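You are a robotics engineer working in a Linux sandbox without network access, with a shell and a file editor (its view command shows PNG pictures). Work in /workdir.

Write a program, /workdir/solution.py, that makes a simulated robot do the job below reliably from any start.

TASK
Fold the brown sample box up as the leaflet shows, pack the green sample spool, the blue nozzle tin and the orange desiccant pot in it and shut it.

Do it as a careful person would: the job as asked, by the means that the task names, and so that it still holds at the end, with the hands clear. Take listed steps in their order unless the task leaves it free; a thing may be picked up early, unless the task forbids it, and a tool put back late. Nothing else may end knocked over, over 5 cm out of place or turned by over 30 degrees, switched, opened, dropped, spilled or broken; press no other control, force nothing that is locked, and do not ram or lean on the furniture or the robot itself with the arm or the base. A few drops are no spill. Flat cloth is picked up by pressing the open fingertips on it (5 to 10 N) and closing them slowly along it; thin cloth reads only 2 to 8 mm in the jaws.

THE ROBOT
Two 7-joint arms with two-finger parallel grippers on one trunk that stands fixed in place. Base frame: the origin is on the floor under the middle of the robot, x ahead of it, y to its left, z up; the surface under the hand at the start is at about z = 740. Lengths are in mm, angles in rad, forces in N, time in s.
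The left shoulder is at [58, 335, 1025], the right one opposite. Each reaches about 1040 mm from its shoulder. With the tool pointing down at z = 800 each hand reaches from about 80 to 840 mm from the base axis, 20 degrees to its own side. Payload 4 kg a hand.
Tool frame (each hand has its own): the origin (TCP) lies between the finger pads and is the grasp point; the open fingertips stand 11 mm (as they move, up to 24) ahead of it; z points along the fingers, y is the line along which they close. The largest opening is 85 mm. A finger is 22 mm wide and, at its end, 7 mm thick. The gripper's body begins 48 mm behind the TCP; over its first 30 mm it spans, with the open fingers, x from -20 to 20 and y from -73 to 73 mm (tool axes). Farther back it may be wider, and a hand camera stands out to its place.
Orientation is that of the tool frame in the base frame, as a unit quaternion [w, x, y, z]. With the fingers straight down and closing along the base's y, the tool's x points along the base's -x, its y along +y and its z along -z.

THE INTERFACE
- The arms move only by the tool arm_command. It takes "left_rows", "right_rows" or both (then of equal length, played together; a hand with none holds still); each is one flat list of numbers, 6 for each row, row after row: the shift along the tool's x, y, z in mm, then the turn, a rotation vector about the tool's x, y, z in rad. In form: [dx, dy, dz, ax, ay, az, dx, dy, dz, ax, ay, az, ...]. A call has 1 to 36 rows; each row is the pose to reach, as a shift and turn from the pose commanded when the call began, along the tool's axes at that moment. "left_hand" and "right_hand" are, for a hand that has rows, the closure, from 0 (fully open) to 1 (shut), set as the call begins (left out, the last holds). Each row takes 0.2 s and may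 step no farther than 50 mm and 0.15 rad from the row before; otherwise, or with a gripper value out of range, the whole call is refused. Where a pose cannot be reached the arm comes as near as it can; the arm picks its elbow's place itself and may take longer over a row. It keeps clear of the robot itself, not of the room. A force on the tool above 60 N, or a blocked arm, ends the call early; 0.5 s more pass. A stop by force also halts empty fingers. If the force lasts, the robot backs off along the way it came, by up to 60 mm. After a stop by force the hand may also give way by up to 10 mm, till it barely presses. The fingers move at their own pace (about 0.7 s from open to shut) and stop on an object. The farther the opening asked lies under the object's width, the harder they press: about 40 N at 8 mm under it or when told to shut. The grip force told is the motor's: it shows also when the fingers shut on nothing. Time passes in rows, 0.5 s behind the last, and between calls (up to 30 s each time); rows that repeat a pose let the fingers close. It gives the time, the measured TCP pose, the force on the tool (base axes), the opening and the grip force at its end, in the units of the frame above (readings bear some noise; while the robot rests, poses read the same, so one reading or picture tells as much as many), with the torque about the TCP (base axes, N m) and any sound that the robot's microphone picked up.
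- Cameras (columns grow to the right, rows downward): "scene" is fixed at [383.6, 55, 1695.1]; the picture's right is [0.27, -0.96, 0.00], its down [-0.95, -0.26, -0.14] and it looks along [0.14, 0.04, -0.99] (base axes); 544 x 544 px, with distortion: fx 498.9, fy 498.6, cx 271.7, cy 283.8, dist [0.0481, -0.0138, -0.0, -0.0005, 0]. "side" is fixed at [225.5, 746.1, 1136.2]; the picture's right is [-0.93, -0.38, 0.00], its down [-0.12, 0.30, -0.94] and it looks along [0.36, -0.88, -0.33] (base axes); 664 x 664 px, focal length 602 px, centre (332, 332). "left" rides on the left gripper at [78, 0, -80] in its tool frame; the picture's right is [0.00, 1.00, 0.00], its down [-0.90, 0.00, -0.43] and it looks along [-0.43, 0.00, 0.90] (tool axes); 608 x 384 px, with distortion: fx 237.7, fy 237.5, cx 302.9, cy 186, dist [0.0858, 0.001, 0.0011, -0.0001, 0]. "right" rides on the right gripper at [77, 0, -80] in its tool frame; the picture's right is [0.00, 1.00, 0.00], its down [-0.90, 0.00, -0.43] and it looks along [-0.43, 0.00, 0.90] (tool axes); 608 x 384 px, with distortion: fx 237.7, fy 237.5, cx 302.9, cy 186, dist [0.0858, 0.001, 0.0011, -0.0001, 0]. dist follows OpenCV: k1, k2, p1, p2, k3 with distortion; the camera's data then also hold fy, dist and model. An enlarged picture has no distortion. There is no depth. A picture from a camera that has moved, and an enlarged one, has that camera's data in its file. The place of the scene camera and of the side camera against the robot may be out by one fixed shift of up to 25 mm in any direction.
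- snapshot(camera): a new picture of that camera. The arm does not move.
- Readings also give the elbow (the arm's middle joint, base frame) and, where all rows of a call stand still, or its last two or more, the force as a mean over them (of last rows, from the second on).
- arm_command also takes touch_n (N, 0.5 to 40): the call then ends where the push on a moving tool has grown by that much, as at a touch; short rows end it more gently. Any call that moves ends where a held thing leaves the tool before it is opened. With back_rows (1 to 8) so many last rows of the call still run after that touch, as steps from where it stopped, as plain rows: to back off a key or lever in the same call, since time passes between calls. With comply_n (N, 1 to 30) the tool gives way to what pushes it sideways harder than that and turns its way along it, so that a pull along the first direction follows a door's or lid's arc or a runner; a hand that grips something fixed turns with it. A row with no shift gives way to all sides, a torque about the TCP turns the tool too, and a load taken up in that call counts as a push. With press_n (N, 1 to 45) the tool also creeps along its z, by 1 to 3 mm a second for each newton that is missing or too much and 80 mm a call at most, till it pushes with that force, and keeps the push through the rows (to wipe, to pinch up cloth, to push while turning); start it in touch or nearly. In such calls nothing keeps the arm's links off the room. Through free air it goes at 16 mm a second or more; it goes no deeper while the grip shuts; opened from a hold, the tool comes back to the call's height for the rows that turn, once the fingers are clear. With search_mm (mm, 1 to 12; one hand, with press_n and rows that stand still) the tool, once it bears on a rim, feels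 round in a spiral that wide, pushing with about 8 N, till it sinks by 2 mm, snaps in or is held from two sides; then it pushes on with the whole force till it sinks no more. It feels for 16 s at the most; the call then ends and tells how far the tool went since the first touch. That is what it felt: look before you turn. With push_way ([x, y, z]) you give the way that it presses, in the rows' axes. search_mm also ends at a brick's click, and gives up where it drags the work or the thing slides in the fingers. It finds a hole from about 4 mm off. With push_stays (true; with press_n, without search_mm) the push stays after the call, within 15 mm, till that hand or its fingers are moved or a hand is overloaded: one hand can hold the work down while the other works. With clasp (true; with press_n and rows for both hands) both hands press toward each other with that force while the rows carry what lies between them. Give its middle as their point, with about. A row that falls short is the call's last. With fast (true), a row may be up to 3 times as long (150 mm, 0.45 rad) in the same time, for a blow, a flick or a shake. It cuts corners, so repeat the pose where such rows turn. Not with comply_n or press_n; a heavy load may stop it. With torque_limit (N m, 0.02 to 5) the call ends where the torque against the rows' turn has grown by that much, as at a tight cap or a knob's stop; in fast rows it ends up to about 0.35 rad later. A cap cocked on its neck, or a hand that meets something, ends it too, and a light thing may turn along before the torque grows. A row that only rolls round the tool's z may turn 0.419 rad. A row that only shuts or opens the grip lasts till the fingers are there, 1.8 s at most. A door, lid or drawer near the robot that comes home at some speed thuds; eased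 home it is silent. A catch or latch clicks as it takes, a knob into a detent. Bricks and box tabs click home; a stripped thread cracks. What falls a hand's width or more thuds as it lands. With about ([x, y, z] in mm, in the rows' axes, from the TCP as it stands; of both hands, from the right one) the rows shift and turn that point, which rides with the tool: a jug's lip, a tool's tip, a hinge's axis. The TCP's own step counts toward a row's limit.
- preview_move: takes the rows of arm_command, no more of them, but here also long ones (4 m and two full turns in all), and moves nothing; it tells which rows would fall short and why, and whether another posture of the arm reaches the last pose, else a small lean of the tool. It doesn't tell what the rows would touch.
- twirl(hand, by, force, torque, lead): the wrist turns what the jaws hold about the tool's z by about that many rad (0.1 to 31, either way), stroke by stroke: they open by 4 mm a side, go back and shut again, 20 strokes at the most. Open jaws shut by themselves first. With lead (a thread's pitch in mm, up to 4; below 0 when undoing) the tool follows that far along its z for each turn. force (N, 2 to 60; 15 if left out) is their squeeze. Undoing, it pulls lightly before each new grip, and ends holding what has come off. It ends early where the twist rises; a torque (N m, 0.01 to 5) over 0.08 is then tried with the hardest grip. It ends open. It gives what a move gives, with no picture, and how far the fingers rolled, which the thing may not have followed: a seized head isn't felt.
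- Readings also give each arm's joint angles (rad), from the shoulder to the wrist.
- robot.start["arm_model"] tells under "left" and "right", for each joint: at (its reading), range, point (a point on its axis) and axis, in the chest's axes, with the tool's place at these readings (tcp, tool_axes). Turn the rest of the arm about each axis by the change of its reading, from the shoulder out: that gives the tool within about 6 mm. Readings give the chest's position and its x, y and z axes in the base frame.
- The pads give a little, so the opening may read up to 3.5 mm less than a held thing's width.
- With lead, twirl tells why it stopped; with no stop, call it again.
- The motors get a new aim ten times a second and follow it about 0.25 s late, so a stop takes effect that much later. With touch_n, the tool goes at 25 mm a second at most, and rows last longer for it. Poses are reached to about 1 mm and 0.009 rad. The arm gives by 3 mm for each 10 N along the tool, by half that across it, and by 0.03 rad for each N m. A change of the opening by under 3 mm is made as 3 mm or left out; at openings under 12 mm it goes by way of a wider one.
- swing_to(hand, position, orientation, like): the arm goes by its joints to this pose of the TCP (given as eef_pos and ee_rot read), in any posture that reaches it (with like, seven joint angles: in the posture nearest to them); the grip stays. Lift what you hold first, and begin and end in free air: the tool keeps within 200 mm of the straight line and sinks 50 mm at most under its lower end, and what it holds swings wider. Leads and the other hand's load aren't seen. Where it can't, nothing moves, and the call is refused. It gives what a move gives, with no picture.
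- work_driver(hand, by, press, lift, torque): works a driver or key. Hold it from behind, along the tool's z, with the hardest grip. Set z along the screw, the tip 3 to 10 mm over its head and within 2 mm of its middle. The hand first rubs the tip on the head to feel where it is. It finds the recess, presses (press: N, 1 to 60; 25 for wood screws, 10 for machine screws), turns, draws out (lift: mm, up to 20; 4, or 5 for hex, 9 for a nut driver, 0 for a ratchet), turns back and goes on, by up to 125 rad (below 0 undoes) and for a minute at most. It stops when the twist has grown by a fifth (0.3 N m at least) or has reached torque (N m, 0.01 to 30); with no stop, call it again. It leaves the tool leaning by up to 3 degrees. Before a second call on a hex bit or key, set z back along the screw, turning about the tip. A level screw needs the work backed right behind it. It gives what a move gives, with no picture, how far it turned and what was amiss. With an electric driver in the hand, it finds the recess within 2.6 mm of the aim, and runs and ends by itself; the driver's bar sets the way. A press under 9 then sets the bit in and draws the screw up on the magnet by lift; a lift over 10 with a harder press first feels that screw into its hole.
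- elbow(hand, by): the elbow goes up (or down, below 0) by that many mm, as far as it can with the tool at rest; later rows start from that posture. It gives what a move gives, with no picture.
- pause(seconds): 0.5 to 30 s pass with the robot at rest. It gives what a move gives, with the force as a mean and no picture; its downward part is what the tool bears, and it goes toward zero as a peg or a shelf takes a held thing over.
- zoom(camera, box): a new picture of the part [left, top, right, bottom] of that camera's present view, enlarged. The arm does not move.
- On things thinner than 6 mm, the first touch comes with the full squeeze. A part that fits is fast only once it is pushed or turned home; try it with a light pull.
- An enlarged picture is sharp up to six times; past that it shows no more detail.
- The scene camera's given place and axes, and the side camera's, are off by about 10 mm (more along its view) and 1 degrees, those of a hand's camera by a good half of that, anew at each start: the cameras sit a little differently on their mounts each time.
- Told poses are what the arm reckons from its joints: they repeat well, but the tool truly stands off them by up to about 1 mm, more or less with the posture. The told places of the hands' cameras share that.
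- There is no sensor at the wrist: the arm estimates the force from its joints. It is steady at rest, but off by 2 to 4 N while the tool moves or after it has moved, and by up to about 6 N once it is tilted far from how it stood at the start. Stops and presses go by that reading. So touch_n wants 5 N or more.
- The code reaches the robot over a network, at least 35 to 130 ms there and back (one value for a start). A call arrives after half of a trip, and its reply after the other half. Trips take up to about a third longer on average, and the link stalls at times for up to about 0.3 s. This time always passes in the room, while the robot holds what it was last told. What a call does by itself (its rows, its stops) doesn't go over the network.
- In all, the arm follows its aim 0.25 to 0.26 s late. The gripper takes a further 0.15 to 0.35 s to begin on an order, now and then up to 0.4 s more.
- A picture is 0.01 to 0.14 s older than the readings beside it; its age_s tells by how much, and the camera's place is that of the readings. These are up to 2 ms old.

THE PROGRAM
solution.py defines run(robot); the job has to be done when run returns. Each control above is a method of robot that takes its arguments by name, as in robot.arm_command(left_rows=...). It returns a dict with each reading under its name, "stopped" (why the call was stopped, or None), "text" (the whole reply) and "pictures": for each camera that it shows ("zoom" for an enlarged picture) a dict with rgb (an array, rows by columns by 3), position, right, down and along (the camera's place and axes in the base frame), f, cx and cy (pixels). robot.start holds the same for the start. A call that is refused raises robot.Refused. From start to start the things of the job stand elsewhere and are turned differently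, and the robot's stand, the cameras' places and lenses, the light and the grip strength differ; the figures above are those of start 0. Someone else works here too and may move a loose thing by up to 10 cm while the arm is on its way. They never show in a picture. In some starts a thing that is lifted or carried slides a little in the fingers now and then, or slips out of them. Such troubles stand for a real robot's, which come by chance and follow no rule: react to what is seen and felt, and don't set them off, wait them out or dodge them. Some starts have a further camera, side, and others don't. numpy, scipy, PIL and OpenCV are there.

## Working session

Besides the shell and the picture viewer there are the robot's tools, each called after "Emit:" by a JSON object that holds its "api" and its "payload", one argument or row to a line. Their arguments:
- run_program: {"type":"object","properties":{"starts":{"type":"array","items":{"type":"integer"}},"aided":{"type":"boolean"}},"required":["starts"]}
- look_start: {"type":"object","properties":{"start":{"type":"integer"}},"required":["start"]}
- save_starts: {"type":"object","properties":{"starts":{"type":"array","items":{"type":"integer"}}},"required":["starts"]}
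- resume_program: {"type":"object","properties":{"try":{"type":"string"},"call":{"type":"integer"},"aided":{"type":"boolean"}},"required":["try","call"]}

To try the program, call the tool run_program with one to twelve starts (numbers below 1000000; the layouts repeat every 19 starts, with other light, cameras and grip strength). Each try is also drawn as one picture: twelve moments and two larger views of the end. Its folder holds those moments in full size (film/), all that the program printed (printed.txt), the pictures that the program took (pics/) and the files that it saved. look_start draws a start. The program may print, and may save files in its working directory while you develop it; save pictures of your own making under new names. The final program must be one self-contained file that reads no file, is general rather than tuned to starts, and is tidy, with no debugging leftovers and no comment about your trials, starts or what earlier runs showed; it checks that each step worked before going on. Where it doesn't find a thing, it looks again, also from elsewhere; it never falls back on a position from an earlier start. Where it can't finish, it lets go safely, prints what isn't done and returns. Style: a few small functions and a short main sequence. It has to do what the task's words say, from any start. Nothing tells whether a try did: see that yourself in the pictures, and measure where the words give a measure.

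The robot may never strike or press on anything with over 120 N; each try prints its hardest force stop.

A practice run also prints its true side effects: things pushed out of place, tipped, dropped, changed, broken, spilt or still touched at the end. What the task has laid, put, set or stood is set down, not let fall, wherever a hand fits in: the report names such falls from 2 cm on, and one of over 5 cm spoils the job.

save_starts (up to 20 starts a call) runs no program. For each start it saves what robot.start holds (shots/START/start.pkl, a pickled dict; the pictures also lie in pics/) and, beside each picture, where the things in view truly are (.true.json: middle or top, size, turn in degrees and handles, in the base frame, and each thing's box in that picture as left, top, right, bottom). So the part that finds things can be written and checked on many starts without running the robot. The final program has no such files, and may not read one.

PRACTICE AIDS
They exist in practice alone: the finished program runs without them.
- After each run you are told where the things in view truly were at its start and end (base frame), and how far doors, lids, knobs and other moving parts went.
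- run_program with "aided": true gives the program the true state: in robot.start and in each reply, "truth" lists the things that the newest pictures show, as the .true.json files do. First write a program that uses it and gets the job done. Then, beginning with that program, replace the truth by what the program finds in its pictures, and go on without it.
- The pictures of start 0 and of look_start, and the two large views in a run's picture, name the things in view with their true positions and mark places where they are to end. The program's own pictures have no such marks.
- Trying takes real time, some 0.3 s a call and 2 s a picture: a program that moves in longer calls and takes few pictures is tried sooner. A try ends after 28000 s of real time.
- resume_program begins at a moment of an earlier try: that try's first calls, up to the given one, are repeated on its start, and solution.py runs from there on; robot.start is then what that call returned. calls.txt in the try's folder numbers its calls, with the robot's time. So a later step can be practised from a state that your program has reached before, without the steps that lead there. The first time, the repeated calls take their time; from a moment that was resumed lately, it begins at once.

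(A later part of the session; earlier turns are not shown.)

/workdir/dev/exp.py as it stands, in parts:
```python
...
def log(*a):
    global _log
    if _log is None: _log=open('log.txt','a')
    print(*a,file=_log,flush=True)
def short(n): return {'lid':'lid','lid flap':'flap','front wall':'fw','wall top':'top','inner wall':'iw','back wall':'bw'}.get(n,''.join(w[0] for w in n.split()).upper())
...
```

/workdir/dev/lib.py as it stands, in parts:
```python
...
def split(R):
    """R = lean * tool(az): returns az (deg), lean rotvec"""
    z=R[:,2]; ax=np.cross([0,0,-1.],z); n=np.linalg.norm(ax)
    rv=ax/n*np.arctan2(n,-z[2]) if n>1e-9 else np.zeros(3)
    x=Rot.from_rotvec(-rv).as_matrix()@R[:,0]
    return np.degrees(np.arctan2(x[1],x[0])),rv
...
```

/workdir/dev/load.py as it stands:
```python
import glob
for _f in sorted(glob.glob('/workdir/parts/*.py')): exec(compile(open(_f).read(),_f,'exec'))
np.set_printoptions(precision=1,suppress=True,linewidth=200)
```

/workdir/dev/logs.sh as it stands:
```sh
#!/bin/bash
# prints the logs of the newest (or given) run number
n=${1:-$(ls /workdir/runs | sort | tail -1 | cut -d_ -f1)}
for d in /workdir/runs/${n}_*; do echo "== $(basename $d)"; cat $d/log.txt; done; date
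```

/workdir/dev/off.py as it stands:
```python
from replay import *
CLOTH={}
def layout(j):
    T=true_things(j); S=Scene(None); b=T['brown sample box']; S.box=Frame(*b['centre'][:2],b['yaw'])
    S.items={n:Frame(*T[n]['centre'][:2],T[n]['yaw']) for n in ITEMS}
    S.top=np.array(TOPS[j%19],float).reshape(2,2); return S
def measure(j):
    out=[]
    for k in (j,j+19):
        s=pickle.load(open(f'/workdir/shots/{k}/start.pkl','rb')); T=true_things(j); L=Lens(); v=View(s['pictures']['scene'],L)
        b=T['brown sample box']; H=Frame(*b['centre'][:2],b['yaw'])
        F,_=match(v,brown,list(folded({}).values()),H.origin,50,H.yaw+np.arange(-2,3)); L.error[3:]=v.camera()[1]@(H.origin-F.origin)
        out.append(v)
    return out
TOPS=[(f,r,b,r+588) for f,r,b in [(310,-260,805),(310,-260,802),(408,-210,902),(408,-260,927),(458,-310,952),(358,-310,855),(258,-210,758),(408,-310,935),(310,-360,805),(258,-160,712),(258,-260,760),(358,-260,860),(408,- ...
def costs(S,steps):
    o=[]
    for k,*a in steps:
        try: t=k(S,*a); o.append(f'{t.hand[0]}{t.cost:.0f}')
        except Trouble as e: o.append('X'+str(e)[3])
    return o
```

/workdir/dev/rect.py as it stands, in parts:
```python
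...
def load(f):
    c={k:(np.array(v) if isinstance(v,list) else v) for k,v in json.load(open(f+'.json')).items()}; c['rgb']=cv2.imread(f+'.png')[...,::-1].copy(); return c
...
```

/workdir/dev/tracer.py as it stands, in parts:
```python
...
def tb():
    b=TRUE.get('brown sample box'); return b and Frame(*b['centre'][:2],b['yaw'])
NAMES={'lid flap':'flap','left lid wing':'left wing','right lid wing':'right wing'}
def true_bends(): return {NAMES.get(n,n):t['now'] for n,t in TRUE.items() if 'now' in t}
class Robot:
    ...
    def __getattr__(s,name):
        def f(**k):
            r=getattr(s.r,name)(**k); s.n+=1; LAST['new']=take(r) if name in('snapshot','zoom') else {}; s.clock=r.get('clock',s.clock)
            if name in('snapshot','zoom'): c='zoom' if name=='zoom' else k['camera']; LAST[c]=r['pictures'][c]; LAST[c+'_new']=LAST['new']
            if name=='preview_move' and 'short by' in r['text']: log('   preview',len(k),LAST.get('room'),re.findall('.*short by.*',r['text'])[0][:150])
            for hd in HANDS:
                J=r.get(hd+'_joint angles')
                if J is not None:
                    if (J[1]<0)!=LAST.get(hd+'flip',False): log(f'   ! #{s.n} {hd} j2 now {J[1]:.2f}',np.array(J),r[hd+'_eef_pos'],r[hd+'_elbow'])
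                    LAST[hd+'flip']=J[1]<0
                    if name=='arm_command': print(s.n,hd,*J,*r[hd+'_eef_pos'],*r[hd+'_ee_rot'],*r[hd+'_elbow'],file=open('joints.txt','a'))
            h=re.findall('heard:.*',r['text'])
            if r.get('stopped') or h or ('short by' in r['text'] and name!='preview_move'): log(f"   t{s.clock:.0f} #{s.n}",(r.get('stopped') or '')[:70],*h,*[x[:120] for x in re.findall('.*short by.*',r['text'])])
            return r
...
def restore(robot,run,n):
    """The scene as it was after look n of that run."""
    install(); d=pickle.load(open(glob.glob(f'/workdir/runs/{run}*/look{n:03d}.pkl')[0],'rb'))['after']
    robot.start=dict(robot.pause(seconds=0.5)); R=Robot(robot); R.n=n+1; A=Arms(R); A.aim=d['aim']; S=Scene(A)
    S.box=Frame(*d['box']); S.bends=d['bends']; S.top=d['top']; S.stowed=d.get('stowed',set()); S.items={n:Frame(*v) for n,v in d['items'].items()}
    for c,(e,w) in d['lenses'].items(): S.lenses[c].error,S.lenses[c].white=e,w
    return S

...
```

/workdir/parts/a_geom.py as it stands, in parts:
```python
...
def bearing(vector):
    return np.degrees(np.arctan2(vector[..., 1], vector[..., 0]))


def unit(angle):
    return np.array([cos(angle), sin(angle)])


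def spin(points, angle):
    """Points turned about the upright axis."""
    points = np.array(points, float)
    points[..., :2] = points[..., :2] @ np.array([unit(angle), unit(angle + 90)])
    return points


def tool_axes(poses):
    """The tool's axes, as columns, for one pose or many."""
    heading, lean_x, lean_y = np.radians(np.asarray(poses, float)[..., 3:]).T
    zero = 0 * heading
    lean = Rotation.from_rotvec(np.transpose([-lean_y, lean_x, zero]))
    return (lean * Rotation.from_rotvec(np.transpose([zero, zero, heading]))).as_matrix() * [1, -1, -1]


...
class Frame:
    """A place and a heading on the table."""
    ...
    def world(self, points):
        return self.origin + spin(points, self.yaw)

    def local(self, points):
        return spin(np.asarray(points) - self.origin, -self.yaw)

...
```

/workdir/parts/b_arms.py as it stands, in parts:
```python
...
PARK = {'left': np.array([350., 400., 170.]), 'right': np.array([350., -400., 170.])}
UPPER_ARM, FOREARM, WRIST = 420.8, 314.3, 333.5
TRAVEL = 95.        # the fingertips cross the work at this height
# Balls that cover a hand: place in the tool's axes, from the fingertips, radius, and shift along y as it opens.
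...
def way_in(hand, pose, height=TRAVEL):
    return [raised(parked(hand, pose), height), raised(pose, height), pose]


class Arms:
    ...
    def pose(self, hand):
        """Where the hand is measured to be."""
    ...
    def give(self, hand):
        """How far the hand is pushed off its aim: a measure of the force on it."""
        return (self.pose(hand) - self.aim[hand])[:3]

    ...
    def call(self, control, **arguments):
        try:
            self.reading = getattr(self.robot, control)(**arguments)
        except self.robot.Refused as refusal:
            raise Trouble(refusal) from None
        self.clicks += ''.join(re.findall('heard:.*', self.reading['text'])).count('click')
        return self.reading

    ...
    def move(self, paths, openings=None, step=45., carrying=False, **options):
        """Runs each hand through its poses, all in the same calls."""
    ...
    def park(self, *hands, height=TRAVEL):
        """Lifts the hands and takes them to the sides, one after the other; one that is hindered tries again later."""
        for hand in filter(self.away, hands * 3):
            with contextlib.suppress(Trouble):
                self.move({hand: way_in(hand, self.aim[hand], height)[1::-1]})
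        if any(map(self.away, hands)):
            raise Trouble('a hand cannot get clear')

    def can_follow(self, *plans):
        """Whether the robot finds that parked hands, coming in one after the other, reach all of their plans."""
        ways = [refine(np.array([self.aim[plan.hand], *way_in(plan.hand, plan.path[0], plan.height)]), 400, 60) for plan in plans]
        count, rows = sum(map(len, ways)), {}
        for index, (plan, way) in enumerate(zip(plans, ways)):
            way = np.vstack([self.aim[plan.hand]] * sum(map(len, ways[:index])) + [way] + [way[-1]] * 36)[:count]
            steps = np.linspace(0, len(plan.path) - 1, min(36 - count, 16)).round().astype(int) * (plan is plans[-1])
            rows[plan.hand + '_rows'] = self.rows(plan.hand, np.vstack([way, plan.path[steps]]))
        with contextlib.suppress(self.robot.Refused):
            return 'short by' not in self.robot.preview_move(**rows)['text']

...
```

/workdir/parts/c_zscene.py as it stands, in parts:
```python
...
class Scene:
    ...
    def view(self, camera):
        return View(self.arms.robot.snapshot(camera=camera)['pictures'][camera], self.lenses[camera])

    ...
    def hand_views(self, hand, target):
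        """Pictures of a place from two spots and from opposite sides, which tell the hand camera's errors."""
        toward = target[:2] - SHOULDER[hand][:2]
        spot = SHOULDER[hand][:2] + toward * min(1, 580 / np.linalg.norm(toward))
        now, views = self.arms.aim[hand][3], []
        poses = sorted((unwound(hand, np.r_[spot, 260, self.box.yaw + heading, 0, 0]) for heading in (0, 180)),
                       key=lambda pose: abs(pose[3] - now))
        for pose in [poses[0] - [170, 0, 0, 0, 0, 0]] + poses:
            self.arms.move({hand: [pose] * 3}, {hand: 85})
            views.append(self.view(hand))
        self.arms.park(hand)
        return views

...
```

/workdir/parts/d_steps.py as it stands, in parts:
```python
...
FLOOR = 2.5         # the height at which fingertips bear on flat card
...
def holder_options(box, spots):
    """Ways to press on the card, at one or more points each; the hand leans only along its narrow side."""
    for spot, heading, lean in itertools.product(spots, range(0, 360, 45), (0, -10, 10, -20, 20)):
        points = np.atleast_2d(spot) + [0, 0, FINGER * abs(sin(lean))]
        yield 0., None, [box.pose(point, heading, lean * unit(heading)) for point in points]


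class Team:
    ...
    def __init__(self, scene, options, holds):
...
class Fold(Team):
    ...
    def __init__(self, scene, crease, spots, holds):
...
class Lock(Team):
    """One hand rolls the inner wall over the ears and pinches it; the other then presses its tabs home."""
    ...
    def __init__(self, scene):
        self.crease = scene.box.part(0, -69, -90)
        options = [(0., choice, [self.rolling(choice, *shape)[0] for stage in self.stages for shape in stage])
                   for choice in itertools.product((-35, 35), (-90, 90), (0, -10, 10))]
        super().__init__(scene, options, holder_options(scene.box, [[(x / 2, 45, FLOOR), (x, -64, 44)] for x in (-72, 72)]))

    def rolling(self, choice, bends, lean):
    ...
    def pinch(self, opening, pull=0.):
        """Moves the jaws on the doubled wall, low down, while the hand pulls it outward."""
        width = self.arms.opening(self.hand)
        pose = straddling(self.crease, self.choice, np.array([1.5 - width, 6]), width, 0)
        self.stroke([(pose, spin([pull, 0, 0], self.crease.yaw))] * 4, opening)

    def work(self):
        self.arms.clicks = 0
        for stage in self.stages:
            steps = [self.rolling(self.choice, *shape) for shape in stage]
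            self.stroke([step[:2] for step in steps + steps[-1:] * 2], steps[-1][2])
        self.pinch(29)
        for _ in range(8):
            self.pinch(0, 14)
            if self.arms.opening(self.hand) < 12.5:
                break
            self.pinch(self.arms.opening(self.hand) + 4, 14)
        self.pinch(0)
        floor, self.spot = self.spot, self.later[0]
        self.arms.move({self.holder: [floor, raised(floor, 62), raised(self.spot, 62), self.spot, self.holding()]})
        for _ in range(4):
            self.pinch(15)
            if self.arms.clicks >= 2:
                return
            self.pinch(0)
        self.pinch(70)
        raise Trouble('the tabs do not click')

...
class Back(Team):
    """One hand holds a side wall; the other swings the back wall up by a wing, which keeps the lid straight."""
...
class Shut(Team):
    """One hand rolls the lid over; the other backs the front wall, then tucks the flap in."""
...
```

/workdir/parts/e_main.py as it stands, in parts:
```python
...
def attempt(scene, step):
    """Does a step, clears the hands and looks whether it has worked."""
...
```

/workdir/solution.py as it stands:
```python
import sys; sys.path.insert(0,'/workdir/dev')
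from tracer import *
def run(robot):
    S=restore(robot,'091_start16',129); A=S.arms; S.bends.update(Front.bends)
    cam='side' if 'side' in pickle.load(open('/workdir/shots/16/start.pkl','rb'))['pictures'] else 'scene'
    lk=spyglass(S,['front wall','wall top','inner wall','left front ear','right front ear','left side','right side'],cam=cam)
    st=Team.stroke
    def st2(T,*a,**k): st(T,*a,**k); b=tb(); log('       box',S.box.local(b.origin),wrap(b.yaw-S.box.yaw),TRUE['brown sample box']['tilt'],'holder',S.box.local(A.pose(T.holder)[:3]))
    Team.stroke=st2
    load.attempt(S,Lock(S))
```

Emit:
{"api": "resume_program", "payload": {
  "try": "091_start16",
  "call": 129,
  "aided": true
}}

```text
start 16: the program ran to its end; ended at 350 s after 70 calls; force stops 0; side effects: kit box flap is still touched; picture: runs/092_start16/film.png
truly, at the start (base frame, mm): brown sample box middle [452.0, -24.0, 741.0], turned 71.0 degrees; green sample spool middle [558.0, 200.0, 752.0], turned -115.0 degrees; brown sample box inside top [450.0, -23.0, 743.0], turned 71.0 degrees; blue nozzle tin middle [317.0, -205.0, 750.0], turned -99.0 degrees; orange desiccant pot middle [594.0, -218.0, 754.0], turned -19.0 degrees; brown sample box right side middle [489.0, 82.0, 741.0], turned to 0.0 degrees (shut 90.0, open 0.0); brown sample box right front ear middle [575.0, 52.0, 741.0], turned to -0.0 degrees (shut 90.0, open 0.0); brown sample box right back ear middle [405.0, 112.0, 741.0], turned to 0.0 degrees (shut 90.0, open 0.0); brown sample box front wall middle [537.0, -53.0, 741.0], turned to -0.0 degrees (shut 90.0, open 0.0); brown sample box left front ear middle [501.0, -160.0, 741.0], turned to -0.0 degrees (shut 90.0, open 0.0);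 brown sample box wall top middle [559.0, -61.0, 741.0], turned to -0.0 degrees (shut 90.0, open 0.0); brown sample box back wall middle [367.0, 6.0, 741.0], turned to -0.0 degrees (shut 90.0, open 0.0); brown sample box inner wall middle [581.0, -69.0, 741.0], turned to -0.0 degrees (shut 90.0, open 0.0); brown sample box right lid wing middle [319.0, 132.0, 741.0], turned to 0.0 degrees (shut 90.0, open 0.0); brown sample box left side middle [415.0, -129.0, 741.0], turned to 0.0 degrees (shut 90.0, open 0.0); brown sample box lid middle [288.0, 34.0, 741.0], turned to -0.0 degrees (shut 90.0, open 0.0)
truly, at the end (base frame, mm): brown sample box middle [436.0, -20.0, 741.0], turned 73.0 degrees; green sample spool middle [558.0, 200.0, 752.0], turned -115.0 degrees; brown sample box inside top [434.0, -20.0, 743.0], turned 73.0 degrees; blue nozzle tin middle [317.0, -205.0, 750.0], turned -99.0 degrees; orange desiccant pot middle [594.0, -218.0, 754.0], turned -19.0 degrees; yellow cloth middle [512.0, 529.0, 758.0], its own corners [[441.0, 600.0, 743.0], [511.0, 522.0, 743.0], [637.0, 484.0, 743.0], [444.0, 516.0, 743.0]], 25% lying open; planet carrier middle [569.0, -546.0, 758.0], turned -81.0 degrees; brown sample box right lid wing middle [298.0, 130.0, 742.0], turned to 0.1 degrees (shut 90.0, open 0.0); brown sample box left side middle [408.0, -108.0, 762.0], turned to 89.2 degrees (shut 90.0, open 0.0); ring gear middle [529.0, -672.0, 754.0], turned -108.0 degrees; brown sample box left front ear middle [479.0, -103.0, 762.0], turned to 89.0 degrees (shut 90.0, open 0.0); brown sample box left back ear middle [352.0, -66.0, 762.0], turned to 88.4 degrees (shut 90.0, open 0.0); brown sample box right back ear middle [391.0, 66.0, 762.0], turned to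 83.8 degrees (shut 90.0, open 0.0); brown sample box right side middle [463.0, 67.0, 762.0], turned to 89.4 degrees (shut 90.0, open 0.0); brown sample box left lid wing middle [236.0, -65.0, 742.0], turned to -0.0 degrees (shut 90.0, open 0.0); brown sample box inner wall middle [507.0, -42.0, 785.0], turned to 75.7 degrees (shut 90.0, open 0.0)
truly, parts that move: brown sample box right side turns from 90 (shut) to 0 (open) degrees: 0 at the start, 0 to 154.1 on the way, 89.4 at the end; brown sample box right front ear turns from 90 (shut) to 0 (open) degrees: -0 at the start, -57.2 to 144.5 on the way, 86.7 at the end; brown sample box right back ear turns from 90 (shut) to 0 (open) degrees: 0 at the start, -57.2 to 143.5 on the way, 83.8 at the end; brown sample box front wall turns from 90 (shut) to 0 (open) degrees: -0 at the start, -0.2 to 90.8 on the way, 53.1 at the end; brown sample box left front ear turns from 90 (shut) to 0 (open) degrees: -0 at the start, -51.8 to 151.2 on the way, 89 at the end; brown sample box wall top turns from 90 (shut) to 0 (open) degrees: -0 at the start, -0 to 68.9 on the way, 39.1 at the end; brown sample box back wall turns from 90 (shut) to 0 (open) degrees: -0 at the start, -0.2 to 0.3 on the way, 0 at the end; brown sample box inner wall turns from 90 (shut) to 0 (open) degrees: -0 at the start, -0 to 132.3 on the way, 75.7 at the end
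```

```bash
cd /workdir && dev/logs.sh | grep -v preview | sed -E 's/ +/ /g' | awk '/^ box/{printf " |%s\n",$0; next}{printf "%s%s", $0, (/^ t[0-9]+ fw|^ t[0-9]+ top/?"":"\n")}' | cut -c1-220
```

```text
== 092_start16
Lock right 24 (-35, -90, -10) room 31
 ! #144 right j2 now -0.36 [-2.4 -0.4 -1.8 2.1 -0.4 1. -0.1] [350.8, -400.3, 933.6] [164.0, -216.1, 1417.2]
 t306 fw=91 top=22 iw=66 LFE=90 RFE=90 LS=89 RS=87 l [-1.7 -7. 17. ] w0.0/17N r [-0.8 -0.8 3.2] w46.1/1N | box [-0.3 0.4 0. ] 0.47477495625531674 0 holder [35.5 44.8 5.7]
 t308 fw=91 top=28 iw=91 LFE=90 RFE=90 LS=89 RS=87 l [-1.7 -7. 17. ] w0.0/17N r [-1.2 -0.9 2.8] w41.8/2N | box [-0.3 0.4 0. ] 0.47477495625531674 0 holder [35.5 44.8 5.7]
 t309 fw=91 top=24 iw=103 LFE=90 RFE=90 LS=89 RS=87 l [-1.7 -7. 17. ] w0.0/17N r [-0.7 0.3 1.7] w36.0/0N | box [-0.3 0.4 0. ] 0.47477495625531674 0 holder [35.5 44.8 5.7]
 t311 fw=88 top=22 iw=119 LFE=89 RFE=89 LS=89 RS=87 l [-1.7 -6.9 17. ] w0.0/17N r [-1. -0.4 1.1] w28.8/5N | box [-0.3 0.4 0. ] 0.47477495625531674 0 holder [35.5 44.9 5.7]
 t312 fw=90 top=22 iw=129 LFE=90 RFE=90 LS=89 RS=88 l [-1.7 -6.9 17. ] w0.0/17N r [-1.3 -0.1 0.3] w23.0/2N | box [-0.3 0.4 0. ] 0.47477495625531674 0 holder [35.5 44.9 5.7]
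 t314 fw=89 top=20 iw=128 LFE=90 RFE=89 LS=89 RS=88 l [-1.7 -6.9 17. ] w0.0/17N r [ 0.1 0.5 -0.1] w29.5/1N | box [-0.3 0.4 0. ] 0.47477495625531674 0 holder [35.5 44.9 5.7]
 t316 fw=91 top=29 iw=132 LFE=90 RFE=90 LS=89 RS=88 l [ -1.8 -18.4 20.4] w0.0/18N r [ 0.1 5.9 -2.8] w20.2/27N | box [-0.3 0.4 0. ] 0.47477495625531674 0 holder [35.3 45.1 5.6]
 t317 fw=91 top=32 iw=131 LFE=90 RFE=90 LS=90 RS=89 l [ -1.7 -18. 20.4] w0.0/17N r [ 0.9 6.6 -3.7] w25.6/5N | box [-0.3 0.4 0. ] 0.47477495625531674 0 holder [35.3 45.5 5.6]
 t318 fw=91 top=40 iw=129 LFE=90 RFE=90 LS=90 RS=89 l [ -1.8 -17.8 20.4] w0.0/17N r [ 0.8 5.7 -3.2] w15.8/26N | box [-0.3 0.4 0. ] 0.47477495625531674 0 holder [35.3 45.7 5.6]
 t320 fw=91 top=46 iw=126 LFE=90 RFE=90 LS=90 RS=89 l [ -1.5 -17.8 20.2] w0.0/17N r [ 0.9 5.5 -2.9] w21.2/4N | box [0.7 0.8 0. ] 0.47477495625531674 0 holder [35.6 45.7 5.4]
 t322 fw=91 top=56 iw=123 LFE=90 RFE=90 LS=90 RS=89 l [ -1.6 -17.5 20.2] w0.0/17N r [ 0.6 4.9 -2.8] w9.7/27N | box [0.7 0.8 0. ] 1.4747749562553167 0 holder [35.5 46. 5.5]
 t323 fw=91 top=58 iw=121 LFE=90 RFE=90 LS=90 RS=89 l [-1.6 -5.8 17. ] w0.0/17N r [ 1. -0.2 -0.9] w9.7/27N | box [0.7 0.8 0. ] 0.47477495625531674 0 holder [35.5 46. 5.7]
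 t327 fw=91 top=64 iw=109 LFE=90 RFE=90 LS=90 RS=89 l [-1.9 -7.5 19.6] w0.0/21N r [-0.1 -0.5 0.6] w15.5/1N | box [-2.1 -0.2 0. ] 0.47477495625531674 0 holder [ 70.8 -63.3 46.3]
 t328 fw=90 top=67 iw=113 LFE=90 RFE=90 LS=90 RS=89 l [-2. -7.5 19.5] w0.0/22N r [-0.9 -2.3 -0. ] w9.4/27N | box [-1.5 1.1 0. ] -0.5252250437446833 0 holder [ 70.7 -63.3 46.2]
 t330 fw=91 top=67 iw=109 LFE=90 RFE=90 LS=90 RS=89 l [-1.7 -7.3 19.6] w0.0/22N r [-0.9 -0.3 -0. ] w15.5/0N | box [-1.2 0.1 0. ] 0.47477495625531674 0 holder [ 71. -63. 46.3]
 t332 fw=90 top=68 iw=112 LFE=90 RFE=90 LS=90 RS=89 l [-1.7 -7.3 19.6] w0.0/22N r [-0.9 -1.6 0.4] w9.4/27N | box [-0.6 1.4 0. ] -0.5252250437446833 0 holder [ 70.9 -63.1 46.3]
 t333 fw=91 top=69 iw=108 LFE=90 RFE=90 LS=90 RS=89 l [-1.8 -7.1 19.5] w0.0/22N r [-0.5 0.1 -0.1] w15.5/1N | box [-0.6 1.4 0. ] -0.5252250437446833 0 holder [ 70.9 -62.9 46.2]
 t334 fw=90 top=69 iw=112 LFE=90 RFE=90 LS=90 RS=89 l [-1.7 -7.2 19.5] w0.0/22N r [-1.3 -1.3 0.2] w9.4/26N | box [-0.6 1.4 0. ] -0.5252250437446833 0 holder [ 70.9 -62.9 46.2]
 t336 fw=91 top=69 iw=108 LFE=90 RFE=90 LS=90 RS=89 l [-1.7 -7. 19.5] w0.0/22N r [-0.1 -0.2 -0. ] w15.5/1N | box [-0.6 1.4 0. ] -0.5252250437446833 0 holder [ 71. -62.8 46.2]
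 t337 fw=90 top=69 iw=112 LFE=90 RFE=90 LS=90 RS=89 l [-1.6 -7.1 19.5] w0.0/22N r [-0.9 -1.5 0.4] w9.4/27N | box [-0.6 1.4 0. ] -0.5252250437446833 0 holder [ 71. -62.9 46.2]
 t339 fw=91 top=65 iw=76 LFE=90 RFE=90 LS=90 RS=89 l [-1.7 -7.1 19.7] w0.0/21N r [-0.5 -0.2 0.3] w70.6/0N | box [-0.6 1.4 0. ] -0.5252250437446833 0 holder [ 71. -62.9 46.3]
 ! Lock: the tabs do not click
 look t349 #198 box [435.8 -19.9 72.5] err [ 0. 0.2 -0.5] LS=89 LFE=89 LBE=88 RBE=84 RS=89 RFE=90 fw=91~56 iw=76~22 top=65~34
 NOT DONE
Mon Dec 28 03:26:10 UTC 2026
```

```bash
cd /workdir && python3 - <<'P'
def sub(f,a,b):
    s=open(f).read(); assert s.count(a)==1,(f,a,s.count(a)); open(f,'w').write(s.replace(a,b))
sub('parts/d_steps.py','''        for _ in range(4):
            self.pinch(15)
            if self.arms.clicks >= 2:
                return
            self.pinch(0)
''','''        for self.weight in (34, 40, 46, 52, 52):
            self.pinch(15)
            if self.arms.clicks >= 2:
                return
            self.pinch(0)
''')
P
cat > dev/lk.sh <<'E'
#!/bin/bash
/workdir/dev/logs.sh $1 | grep -v preview | sed -E 's/ +/ /g; s/L[A-Z]+=[0-9]+\?? //g; s/R[A-Z]+=[0-9]+\?? //g; s/(\.[0-9])[0-9]+/\1/g' | awk '/^ box/{printf " |%s\n",$0; next}{printf "%s%s", $0, (/^ t[0-9]+ fw|^ t[0-9]+ top/?"":"\n")}' | cut -c1-200
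E
chmod +x dev/lk.sh; sed -i "s/'holder',S.box.local(A.pose(T.holder)\[:3\]))/'holder',S.box.local(A.pose(T.holder)[:3]),A.reading[T.holder+'_contact_force'][2])/" solution.py
```

```text
(no output)
```

Emit:
{"api": "resume_program", "payload": {
  "try": "091_start16",
  "call": 129,
  "aided": true
}}

```text
start 16: the program ran to its end; ended at 352 s after 75 calls; force stops 0; side effects: none; picture: runs/093_start16/film.png
truly, at the start (base frame, mm): brown sample box middle [452.0, -24.0, 741.0], turned 71.0 degrees; green sample spool middle [558.0, 200.0, 752.0], turned -115.0 degrees; brown sample box inside top [450.0, -23.0, 743.0], turned 71.0 degrees; blue nozzle tin middle [317.0, -205.0, 750.0], turned -99.0 degrees; orange desiccant pot middle [594.0, -218.0, 754.0], turned -19.0 degrees; brown sample box right side middle [489.0, 82.0, 741.0], turned to 0.0 degrees (shut 90.0, open 0.0); brown sample box right front ear middle [575.0, 52.0, 741.0], turned to -0.0 degrees (shut 90.0, open 0.0); brown sample box right back ear middle [405.0, 112.0, 741.0], turned to 0.0 degrees (shut 90.0, open 0.0); brown sample box front wall middle [537.0, -53.0, 741.0], turned to -0.0 degrees (shut 90.0, open 0.0); brown sample box left front ear middle [501.0, -160.0, 741.0], turned to -0.0 degrees (shut 90.0, open 0.0); brown sample box wall top middle [559.0, -61.0, 741.0], turned to -0.0 degrees (shut 90.0, open 0.0); brown sample box back wall middle [367.0, 6.0, 741.0], turned to -0.0 degrees (shut 90.0, open 0.0); brown sample box inner wall middle [581.0, -69.0, 741.0], turned to -0.0 degrees (shut 90.0, open 0.0); brown sample box right lid wing middle [319.0, 132.0, 741.0], turned to 0.0 degrees (shut 90.0, open 0.0); brown sample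 box left side middle [415.0, -129.0, 741.0], turned to 0.0 degrees (shut 90.0, open 0.0); brown sample box lid middle [288.0, 34.0, 741.0], turned to -0.0 degrees (shut 90.0, open 0.0)
truly, at the end (base frame, mm): brown sample box middle [449.0, -22.0, 742.0], turned 70.0 degrees; green sample spool middle [558.0, 200.0, 752.0], turned -115.0 degrees; brown sample box inside top [448.0, -22.0, 743.0], turned 70.0 degrees; blue nozzle tin middle [317.0, -205.0, 750.0], turned -99.0 degrees; orange desiccant pot middle [594.0, -218.0, 754.0], turned -19.0 degrees; yellow cloth middle [512.0, 529.0, 758.0], its own corners [[441.0, 600.0, 743.0], [511.0, 522.0, 743.0], [637.0, 484.0, 743.0], [444.0, 516.0, 743.0]], 25% lying open; planet carrier middle [569.0, -546.0, 758.0], turned -81.0 degrees; brown sample box right lid wing middle [317.0, 134.0, 742.0], turned to 0.1 degrees (shut 90.0, open 0.0); brown sample box left side middle [418.0, -109.0, 762.0], turned to 89.4 degrees (shut 90.0, open 0.0); ring gear middle [529.0, -672.0, 754.0], turned -108.0 degrees; brown sample box left back ear middle [364.0, -64.0, 762.0], turned to 88.5 degrees (shut 90.0, open 0.0); brown sample box right back ear middle [408.0, 65.0, 762.0], turned to 83.9 degrees (shut 90.0, open 0.0); brown sample box right side middle [480.0, 64.0, 762.0], turned to 88.9 degrees (shut 90.0, open 0.0); brown sample box left lid wing middle [248.0, -59.0, 741.0], turned to -0.0 degrees (shut 90.0, open 0.0); brown sample box lid flap middle [210.0, 64.0, 741.0], turned to -0.0 degrees (shut 90.0, open 0.0); brown sample box lid middle [285.0, 37.0, 741.0], turned to 0.0 degrees (shut 90.0, open 0.0)
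truly, parts that move: brown sample box right side turns from 90 (shut) to 0 (open) degrees: 0 at the start, 0 to 89.1 on the way, 88.9 at the end; brown sample box right front ear turns from 90 (shut) to 0 (open) degrees: -0 at the start, -0 to 90.2 on the way, 89.5 at the end; brown sample box right back ear turns from 90 (shut) to 0 (open) degrees: 0 at the start, 0 to 83.9 on the way, 83.9 at the end; brown sample box front wall turns from 90 (shut) to 0 (open) degrees: -0 at the start, -0 to 90.8 on the way, 89.7 at the end; brown sample box left front ear turns from 90 (shut) to 0 (open) degrees: -0 at the start, -0 to 90.3 on the way, 89.5 at the end; brown sample box wall top turns from 90 (shut) to 0 (open) degrees: -0 at the start, -0 to 74.2 on the way, 70.7 at the end; brown sample box back wall turns from 90 (shut) to 0 (open) degrees: -0 at the start, -0.8 to 0.3 on the way, -0 at the end; brown sample box inner wall turns from 90 (shut) to 0 (open) degrees: -0 at the start, -0 to 131.1 on the way, 107.8 at the end
```

```bash
cd /workdir && dev/lk.sh | tail -16
```

```text
 t321 fw=91 top=57 iw=122 l [ -1.5 -18.4 20.2] w0.0/17N r [ 1.4 5.4 -3.3] w9.4/26N | box [-0.3 0.4 0. ] 0.4 0 holder [35.6 45.1 5.4] 35.8
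 t322 fw=91 top=58 iw=121 l [-1.6 -6.7 16.9] w0.0/17N r [ 1.8 -0.2 -1.4] w9.4/27N | box [-0.3 0.4 0. ] 0.4 0 holder [35.5 45. 5.6] 34.6
 t326 fw=91 top=67 iw=107 l [-1.5 -9.8 23.9] w0.0/22N r [ 0.2 -0. -0.2] w15.5/0N | box [-0.9 -0.8 0. ] 0.4 0 holder [ 71.3 -63.8 45.9] 34.9
 t327 fw=90 top=69 iw=111 l [-1.6 -9.7 23.8] w0.0/22N r [-0.6 -2.4 -0.5] w9.4/27N | box [-0.3 0.4 0. ] -0.5 0 holder [ 71.2 -63.7 45.8] 34.8
 t329 fw=91 top=70 iw=108 l [ -1.8 -11.2 28.2] w0.0/18N r [ 0.7 0.1 -0.2] w15.5/0N | box [-0.6 1.4 0. ] -0.5 0 holder [ 71.2 -63.5 45.7] 41.2
 t330 fw=90 top=70 iw=110 l [ -1.9 -11.4 28.2] w0.0/22N r [-0.6 -1.8 0.2] w9.4/27N | box [0.4 1.7 0. ] -0.5 0 holder [ 71.1 -63.7 45.7] 41.1
 t332 fw=91 top=71 iw=107 l [ -2. -13.2 32.5] w0.0/17N r [ 0.2 -0.6 -0.7] w15.1/1N | box [0.4 1.7 0. ] -0.5 0 holder [ 71.1 -63.7 45.5] 46.6
 t333 fw=90 top=72 iw=109 l [ -2. -13. 32.5] w0.0/17N r [-0.6 -1. -0.1] w9.4/27N | box [0.4 1.7 0. ] -0.5 0 holder [ 71.2 -63.5 45.5] 47.0
 t335 fw=91 top=72 iw=106 l [ -2. -15.2 36.6] w0.0/17N r [ 1. -0.2 -0.3] w15.1/0N | box [0.4 1.7 0. ] -0.5 1 holder [ 71.2 -64. 45.1] 54.3
 t337 fw=90 top=73 iw=107 l [ -2.1 -15. 36.6] w0.0/17N r [ 0.5 -0.9 -0.9] w9.4/27N | box [0.4 1.7 0. ] -0.5 1 holder [ 71.2 -63.8 45.1] 54.8
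 t338 fw=91 top=74 iw=105 l [ -2.1 -15.1 36.5] w0.0/17N r [ 1.1 -0.3 -0.6] w15.5/0N | box [0.4 1.7 0. ] -0.5 1 holder [ 71.2 -63.9 45. ] 54.7
 t340 fw=90 top=74 iw=106 l [ -2.2 -14.9 36.6] w0.0/17N r [ 0.9 -1.1 -0.7] w9.7/27N | box [0.4 1.7 0. ] -0.5 1 holder [ 71.1 -63.7 45.1] 54.9
 t342 fw=91 top=74 iw=104 l [ -2.2 -15.1 36.5] w0.0/17N r [ 1. -0.6 -0.7] w69.8/0N | box [0.4 1.7 0. ] -0.5 1 holder [ 71.1 -63.8 45. ] 54.7
 ! Lock: the tabs do not click
 look t351 #203 box [449.3 -22. 70.2] err [ 0.1 -0.3 0.2] fw=91~90 iw=104~96 top=74~84
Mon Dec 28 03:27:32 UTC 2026
```

```bash
cd /workdir && python3 - <<'P'
import sys; sys.path.insert(0,'dev')
from exp import *
from scipy.spatial.transform import Rotation
L=[l.split() for l in open('runs/093_start16/joints.txt')]
for l in L[-24::4]:
    if l[1]=='left':
        v=[float(x) for x in l[2:]]; R=Rotation.from_quat(np.roll(v[10:14],-1)).as_matrix()
        print(l[0],'up axis in box',np.degrees(spin(-R[:,2],-70.5))[:2],'x axis',spin(R[:,0],-70.5).round(2).tolist())
P
for d in runs/08[589]_*; do echo $d $(grep -h '^Lock' $d/log.txt|head -1) $(grep -h END $d/log.txt | grep -o "'top': ([0-9]*" | head -1); done
```

```text
182 up axis in box [ 14.4 -12.2] x axis [0.66, -0.68, -0.33]
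186 up axis in box [ 14.3 -11.8] x axis [0.66, -0.68, -0.32]
190 up axis in box [ 14.4 -11.5] x axis [0.66, -0.68, -0.32]
194 up axis in box [ 14.4 -11.5] x axis [0.66, -0.68, -0.32]
198 up axis in box [ 14.4 -11.5] x axis [0.66, -0.68, -0.32]
200 up axis in box [ 13.9 -13.8] x axis [0.67, -0.66, -0.34]
runs/085_start0 Lock left 23 (-35, -90, -10) room 36 'top': (92
runs/085_start2 Lock left 21 (-35, -90, -10) room 36
runs/085_start3 Lock right 22 (35, 90, 10) room 36
runs/085_start4 Lock right 23 (35, 90, 10) room 31
runs/085_start6 Lock left 19 (-35, -90, -10) room 36 'top': (92
runs/085_start7 Lock left 23 (-35, -90, -10) room 31 'top': (80
runs/088_start10 Lock right 21 (35, 90, 10) room 36 'top': (93
runs/088_start11 Lock right 21 (35, 90, 10) room 36 'top': (91
runs/088_start12 Lock right 20 (35, 90, 10) room 36
runs/088_start13 Lock left 26 (35, 90, 10) room 31
runs/088_start8 Lock right 23 (35, 90, 10) room 38
runs/088_start9 Lock right 20 (35, 90, 10) room 36 'top': (91
runs/089_start13 Lock left 26 (35, 90, 10) room 31 'top': (82
runs/089_start14 Lock left 19 (-35, -90, -10) room 36 'top': (92
runs/089_start15 Lock left 19 (-35, -90, -10) room 36 'top': (92
runs/089_start16 Lock right 23 (-35, -90, -10) room 23 'top': (80
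runs/089_start17 Lock left 22 (-35, -90, -10) room 31 'top': (82
runs/089_start18 Lock left 19 (-35, -90, -10) room 36 'top': (92
```

```bash
cd /workdir && python3 - <<'P'
def sub(f,a,b):
    s=open(f).read(); assert s.count(a)==1,(f,a,s.count(a)); open(f,'w').write(s.replace(a,b))
sub('parts/d_steps.py','(34, 40, 46, 52, 52)','(30, 36, 42, 48)')
sub('parts/d_steps.py','''        super().__init__(scene, options, holder_options(scene.box, [[(x / 2, 45, FLOOR), (x, -64, 44)] for x in (-72, 72)]))
''','''        holds = holder_options(scene.box, [[(x / 2, 45, FLOOR), (x, -64, 44)] for x in (-72, 72)])
        # A fingertip that leans outward would bear on the wall itself, and not drive the tabs down.
        super().__init__(scene, options, [hold for hold in holds if hold[2][0][4:] @ unit(self.crease.yaw) < 1])
''')
P
cat > /tmp/t.py <<'P'
import sys; sys.path.insert(0,'/workdir/dev')
from off import *
for j in range(19):
    S=layout(j); r=[]
    for dx in (0,-60):
        S.box=Frame(S.box.origin[0]+dx,S.box.origin[1],S.box.yaw)
        try: t=Lock(S); r.append(f'{t.hand[0]}{t.cost:.0f} {spin(t.spot[4:],-S.box.yaw).round()}')
        except Trouble as e: r.append(str(e))
    print(j,r)
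P
python3 /tmp/t.py
```

```text
0 ['r18 [-7.  7.]', 'r61 [-14.  14.]']
1 ['l19 [7. 7.]', 'l27 [14. 14.]']
2 ['r19 [-7.  7.]', 'r18 [-7.  7.]']
3 ['l18 [7. 7.]', 'l21 [14. 14.]']
4 ['l19 [7. 7.]', 'l19 [7. 7.]']
5 ['r18 [-7.  7.]', 'r30 [-20.  -0.]']
6 ['l19 [7. 7.]', 'r35 [-7.  7.]']
7 ['r20 [-7.  7.]', 'r19 [-7.  7.]']
8 ['r25 [-14.  14.]', 'r22 [-20.   0.]']
9 ['r20 [-7.  7.]', 'r19 [7. 7.]']
10 ['r33 [-7.  7.]', 'r89 [-14.  14.]']
11 ['l19 [7. 7.]', 'l18 [7. 7.]']
12 ['l19 [7. 7.]', 'r22 [-7.  7.]']
13 ['no hand can get there', 'no hand can get there']
14 ['l19 [7. 7.]', 'l20 [7. 7.]']
15 ['l20 [7. 7.]', 'l19 [7. 7.]']
16 ['r20 [10. -0.]', 'r20 [10. -0.]']
17 ['r20 [-7.  7.]', 'r20 [-7.  7.]']
18 ['r20 [-7.  7.]', 'r20 [-7.  7.]']
```

```bash
cd /workdir && python3 - <<'P'
def sub(f,a,b):
    s=open(f).read(); assert s.count(a)==1,(f,a,s.count(a)); open(f,'w').write(s.replace(a,b))
sub('parts/b_arms.py','''                self.move({hand: way_in(hand, self.aim[hand], height)[1::-1]})
''','''                self.move({hand: way_in(hand, self.aim[hand], height)[1::-1]})
                self.settle(hand)
''')
sub('parts/b_arms.py','''    def can_follow(self''','''    def settle(self, hand):
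        """Gives a parked arm that has gone over its shoulder, or is off its aim, its usual posture again."""
        joints, axes = self.reading[hand + '_joint angles'], tool_axes(self.aim[hand])
        if joints[1] < 0 or np.linalg.norm(self.give(hand)) > 2.5:
            self.call('swing_to', hand=hand, position=(self.aim[hand][:3] - TIP * axes[:, 2] + [0, 0, TABLE]).tolist(),
                      orientation=np.roll(Rotation.from_matrix(axes).as_quat(), 1).tolist(), like=[*ELBOW_UP, joints[6]])

    def can_follow(self''')
sub('parts/b_arms.py','''TRAVEL = 95.''','''ELBOW_UP = 0, 0.2, 0, 2.1, 0, 0.9       # the first six joints of a parked arm
TRAVEL = 95.''')
sub('parts/c_zscene.py','''        for pose in [poses[0] - [170, 0, 0, 0, 0, 0]] + poses:
''','''        for pose in [poses[0] + [*170 * unit(bearing(PARK[hand][:2] - spot)), 0, 0, 0, 0]] + poses:
''')
sub('dev/tracer.py',"            for hd in HANDS:\n","            if name=='swing_to': log(f'   ! #{s.n} swing',k['hand'],np.array(r[k['hand']+'_joint angles']),f't{s.clock:.0f}')\n            for hd in HANDS:\n")
P
cat > solution.py <<'P'
import sys; sys.path.insert(0,'/workdir/dev')
from tracer import *
def run(robot):
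    S=restore(robot,'089_start16',347); A=S.arms; S.bends.update(Back.bends)
    for h in HANDS:
        log(A.give(h),A.reading[h+'_joint angles']); A.settle(h); log(A.give(h),(A.pose(h)-A.aim[h])[3:],A.reading['text'][:100] )
    A.aim['left']=A.aim['left']+[0,0,4,0,0,0]; A.settle('left'); log(A.give('left'),(A.pose('left')-A.aim['left'])[3:])
    load.attempt(S,Shut(S))
P
```

```text
(no output)
```

Emit:
{"api": "resume_program", "payload": {
  "try": "089_start16",
  "call": 347,
  "aided": true
}}

```text
start 16: the program ran to its end; ended at 658 s after 19 calls; force stops 0; side effects: none; picture: runs/094_start16/film.png
truly, at the start (base frame, mm): brown sample box middle [452.0, -24.0, 741.0], turned 71.0 degrees; green sample spool middle [558.0, 200.0, 752.0], turned -115.0 degrees; brown sample box inside top [450.0, -23.0, 743.0], turned 71.0 degrees; blue nozzle tin middle [317.0, -205.0, 750.0], turned -99.0 degrees; orange desiccant pot middle [594.0, -218.0, 754.0], turned -19.0 degrees; brown sample box right side middle [489.0, 82.0, 741.0], turned to 0.0 degrees (shut 90.0, open 0.0); brown sample box right front ear middle [575.0, 52.0, 741.0], turned to -0.0 degrees (shut 90.0, open 0.0); brown sample box right back ear middle [405.0, 112.0, 741.0], turned to 0.0 degrees (shut 90.0, open 0.0); brown sample box front wall middle [537.0, -53.0, 741.0], turned to -0.0 degrees (shut 90.0, open 0.0); brown sample box left front ear middle [501.0, -160.0, 741.0], turned to -0.0 degrees (shut 90.0, open 0.0); brown sample box wall top middle [559.0, -61.0, 741.0], turned to -0.0 degrees (shut 90.0, open 0.0); brown sample box back wall middle [367.0, 6.0, 741.0], turned to -0.0 degrees (shut 90.0, open 0.0); brown sample box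 inner wall middle [581.0, -69.0, 741.0], turned to -0.0 degrees (shut 90.0, open 0.0); brown sample box right lid wing middle [319.0, 132.0, 741.0], turned to 0.0 degrees (shut 90.0, open 0.0); brown sample box left side middle [415.0, -129.0, 741.0], turned to 0.0 degrees (shut 90.0, open 0.0); brown sample box lid middle [288.0, 34.0, 741.0], turned to -0.0 degrees (shut 90.0, open 0.0)
truly, at the end (base frame, mm): brown sample box middle [465.0, -43.0, 741.0], turned 0.0 degrees; green sample spool middle [419.0, -34.0, 755.0], turned 170.0 degrees; brown sample box inside top [465.0, -41.0, 743.0], turned 0.0 degrees; yellow cloth middle [512.0, 529.0, 758.0], its own corners [[441.0, 600.0, 743.0], [511.0, 522.0, 743.0], [637.0, 484.0, 743.0], [444.0, 516.0, 743.0]], 25% lying open; planet carrier middle [569.0, -546.0, 758.0], turned -81.0 degrees; brown sample box wall top middle [465.0, -109.0, 783.0], turned to 80.2 degrees (shut 90.0, open 0.0); brown sample box front wall middle [465.0, -112.0, 762.0], turned to 89.4 degrees (shut 90.0, open 0.0); brown sample box inner wall middle [465.0, -105.0, 764.0], turned to 98.7 degrees (shut 90.0, open 0.0); brown sample box lid flap middle [465.0, -101.0, 762.0], turned to 84.6 degrees (shut 90.0, open 0.0); ring gear middle [529.0, -672.0, 754.0], turned -108.0 degrees; brown sample box right front ear middle [531.0, -109.0, 762.0], turned to 89.5 degrees (shut 90.0, open 0.0); brown sample box left side middle [373.0, -43.0, 762.0], turned to 90.3 degrees (shut 90.0, open 0.0); brown sample box left lid wing middle [381.0, -38.0, 765.0], turned to 100.9 degrees (shut 90.0, open 0.0); brown sample box lid middle [465.0, -36.0, 780.0], turned to 94.9 degrees (shut 90.0, open 0.0); brown sample box left back ear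 middle [397.0, 23.0, 762.0], turned to 89.3 degrees (shut 90.0, open 0.0); brown sample box back wall middle [465.0, 27.0, 762.0], turned to 87.1 degrees (shut 90.0, open 0.0)
truly, parts that move: brown sample box right side turns from 90 (shut) to 0 (open) degrees: 0 at the start, 0 to 89.4 on the way, 89.4 at the end; brown sample box right front ear turns from 90 (shut) to 0 (open) degrees: -0 at the start, -0 to 89.6 on the way, 89.5 at the end; brown sample box right back ear turns from 90 (shut) to 0 (open) degrees: 0 at the start, 0 to 90.8 on the way, 89.2 at the end; brown sample box front wall turns from 90 (shut) to 0 (open) degrees: -0 at the start, -0 to 89.8 on the way, 89.4 at the end; brown sample box left front ear turns from 90 (shut) to 0 (open) degrees: -0 at the start, -0 to -0 on the way, -0 at the end; brown sample box wall top turns from 90 (shut) to 0 (open) degrees: -0 at the start, -0 to 80.2 on the way, 80.2 at the end; brown sample box back wall turns from 90 (shut) to 0 (open) degrees: -0 at the start, -0 to 90.7 on the way, 87.1 at the end; brown sample box inner wall turns from 90 (shut) to 0 (open) degrees: -0 at the start, -0 to 98.7 on the way, 98.7 at the end
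```

```bash
cd /workdir && dev/logs.sh | cut -c1-220
```

```text
== 094_start16
[ 0.5 -0.5 -1. ] [0.344, 0.115, 0.651, 2.108, -0.087, 0.949, -1.168]
[ 0.5 -0.5 -1. ] [0.1 0.2 0.2] clock: 616.0
left_eef_pos: [350.6, 399.6, 948.0]
left_ee_rot: [0.0, 0.724, 0.69, -0.003]
left_contac
[ 0.3  0.3 -0.9] [-2.405, -0.284, -1.869, 2.072, -0.333, 1.011, 1.623]
   ! #349 swing right [ 0.1  0.1  0.3  2.1 -0.   0.9  1.2] t623
[0.  0.3 1. ] [-0.3 -0.1 -0.1] clock: 623.0
left_eef_pos: [350.6, 399.6, 948.0]
left_ee_rot: [0.0, 0.724, 0.69, -0.003]
left_contac
   ! #350 swing left [-0.1  0.1  0.1  2.1 -0.   1.  -1.3] t625
[ 0.3 -0.2  0.4] [0.1 0.1 0.2]
Shut  left 35 (0, 0, (0, 10)) room 20
  look t658 #366 box [465.2 -42.5   0.2] err [0.2 0.5 0.2] F=85~89 LW=101 lid=95~92 top=80 fw=89 iw=99 RW=90 RFE=90 RS=89 LS=90 LBE=89 RBE=85 bw=87~87
   END {'flap': (85, 22), 'LLW': (101, 25), 'top': (80, 43), 'iw': (99, 24), 'RLW': (90, 84)}
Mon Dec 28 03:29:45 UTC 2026
```

```bash
cd /workdir && cat > solution.py <<'P'
import sys; sys.path.insert(0,'/workdir/dev')
from tracer import *
def run(robot):
    S=restore(robot,'089_start16',361); A=S.arms
    for h in HANDS: A.settle(h)
    R=A.robot
    def lk(tag=''):
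        new=view(R.r,S.box.world((0,20,60)),170,'side'); B=true_bends(); b=tb()
        log(f'    t{R.clock:.0f}',tag,' '.join(f"{short(n)}={B[n]:.0f}"+('' if n in {NAMES.get(k,k) for k in new} else '?') for n in ['back wall','lid','flap','left wing','right wing','left back ear'] if n in B),*[f'{h[0]} {spin(A.give(h),-S.box.yaw)}' for h in HANDS],S.box.local(b.origin)[:2])
    close=Shut.close
    def c2(T,*shapes):
        if len(shapes)>8: groups=[shapes[:5],shapes[5:8],shapes[8:10],shapes[10:]]
        else: groups=[shapes[:1],shapes[1:]]
        lk('before')
        for g in groups: close(T,*g); lk(g[-1])
    Shut.close=c2
    load.attempt(S,Shut(S))
P
```

```text
(no output)
```

Emit:
{"api": "resume_program", "payload": {
  "try": "089_start16",
  "call": 361,
  "aided": true
}}

```text
start 16: the program ran to its end; ended at 691 s after 36 calls; force stops 0; side effects: none; picture: runs/095_start16/film.png
truly, at the start (base frame, mm): brown sample box middle [452.0, -24.0, 741.0], turned 71.0 degrees; green sample spool middle [558.0, 200.0, 752.0], turned -115.0 degrees; brown sample box inside top [450.0, -23.0, 743.0], turned 71.0 degrees; blue nozzle tin middle [317.0, -205.0, 750.0], turned -99.0 degrees; orange desiccant pot middle [594.0, -218.0, 754.0], turned -19.0 degrees; brown sample box right side middle [489.0, 82.0, 741.0], turned to 0.0 degrees (shut 90.0, open 0.0); brown sample box right front ear middle [575.0, 52.0, 741.0], turned to -0.0 degrees (shut 90.0, open 0.0); brown sample box right back ear middle [405.0, 112.0, 741.0], turned to 0.0 degrees (shut 90.0, open 0.0); brown sample box front wall middle [537.0, -53.0, 741.0], turned to -0.0 degrees (shut 90.0, open 0.0); brown sample box left front ear middle [501.0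, -160.0, 741.0], turned to -0.0 degrees (shut 90.0, open 0.0); brown sample box wall top middle [559.0, -61.0, 741.0], turned to -0.0 degrees (shut 90.0, open 0.0); brown sample box back wall middle [367.0, 6.0, 741.0], turned to -0.0 degrees (shut 90.0, open 0.0); brown sample box inner wall middle [581.0, -69.0, 741.0], turned to -0.0 degrees (shut 90.0, open 0.0); brown sample box right lid wing middle [319.0, 132.0, 741.0], turned to 0.0 degrees (shut 90.0, open 0.0); brown sample box left side middle [415.0, -129.0, 741.0], turned to 0.0 degrees (shut 90.0, open 0.0); brown sample box lid middle [288.0, 34.0, 741.0], turned to -0.0 degrees (shut 90.0, open 0.0)
truly, at the end (base frame, mm): brown sample box middle [466.0, -31.0, 741.0], turned 1.0 degrees; green sample spool middle [419.0, -23.0, 755.0], turned 171.0 degrees; brown sample box inside top [466.0, -29.0, 743.0], turned 1.0 degrees; yellow cloth middle [512.0, 529.0, 758.0], its own corners [[441.0, 600.0, 743.0], [511.0, 522.0, 743.0], [637.0, 484.0, 743.0], [444.0, 516.0, 743.0]], 25% lying open; planet carrier middle [569.0, -546.0, 758.0], turned -81.0 degrees; brown sample box left front ear middle [401.0, -98.0, 762.0], turned to 89.5 degrees (shut 90.0, open 0.0); brown sample box wall top middle [467.0, -97.0, 783.0], turned to 79.9 degrees (shut 90.0, open 0.0); brown sample box front wall middle [467.0, -100.0, 762.0], turned to 89.4 degrees (shut 90.0, open 0.0); ring gear middle [529.0, -672.0, 754.0], turned -108.0 degrees; brown sample box inner wall middle [467.0, -93.0, 764.0], turned to 99.0 degrees (shut 90.0, open 0.0); brown sample box lid flap middle [467.0, -89.0, 761.0], turned to 84.5 degrees (shut 90.0, open 0.0); brown sample box left side middle [374.0, -33.0, 762.0], turned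 to 90.2 degrees (shut 90.0, open 0.0); brown sample box left back ear middle [397.0, 34.0, 762.0], turned to 89.3 degrees (shut 90.0, open 0.0); brown sample box left lid wing middle [381.0, -28.0, 765.0], turned to 100.0 degrees (shut 90.0, open 0.0); brown sample box back wall middle [465.0, 39.0, 762.0], turned to 87.1 degrees (shut 90.0, open 0.0); brown sample box lid middle [466.0, -24.0, 780.0], turned to 95.1 degrees (shut 90.0, open 0.0)
truly, parts that move: brown sample box right side turns from 90 (shut) to 0 (open) degrees: 0 at the start, 0 to 89.5 on the way, 89.5 at the end; brown sample box right front ear turns from 90 (shut) to 0 (open) degrees: -0 at the start, -0 to 90 on the way, 89.5 at the end; brown sample box right back ear turns from 90 (shut) to 0 (open) degrees: 0 at the start, 0 to 91.5 on the way, 89.3 at the end; brown sample box front wall turns from 90 (shut) to 0 (open) degrees: -0 at the start, -0 to 90.6 on the way, 89.4 at the end; brown sample box left front ear turns from 90 (shut) to 0 (open) degrees: -0 at the start, -0 to 89.5 on the way, 89.5 at the end; brown sample box wall top turns from 90 (shut) to 0 (open) degrees: -0 at the start, -0 to 80.2 on the way, 79.9 at the end; brown sample box back wall turns from 90 (shut) to 0 (open) degrees: -0 at the start, -0 to 90.7 on the way, 87.1 at the end; brown sample box inner wall turns from 90 (shut) to 0 (open) degrees: -0 at the start, -0 to 99 on the way, 99 at the end
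```

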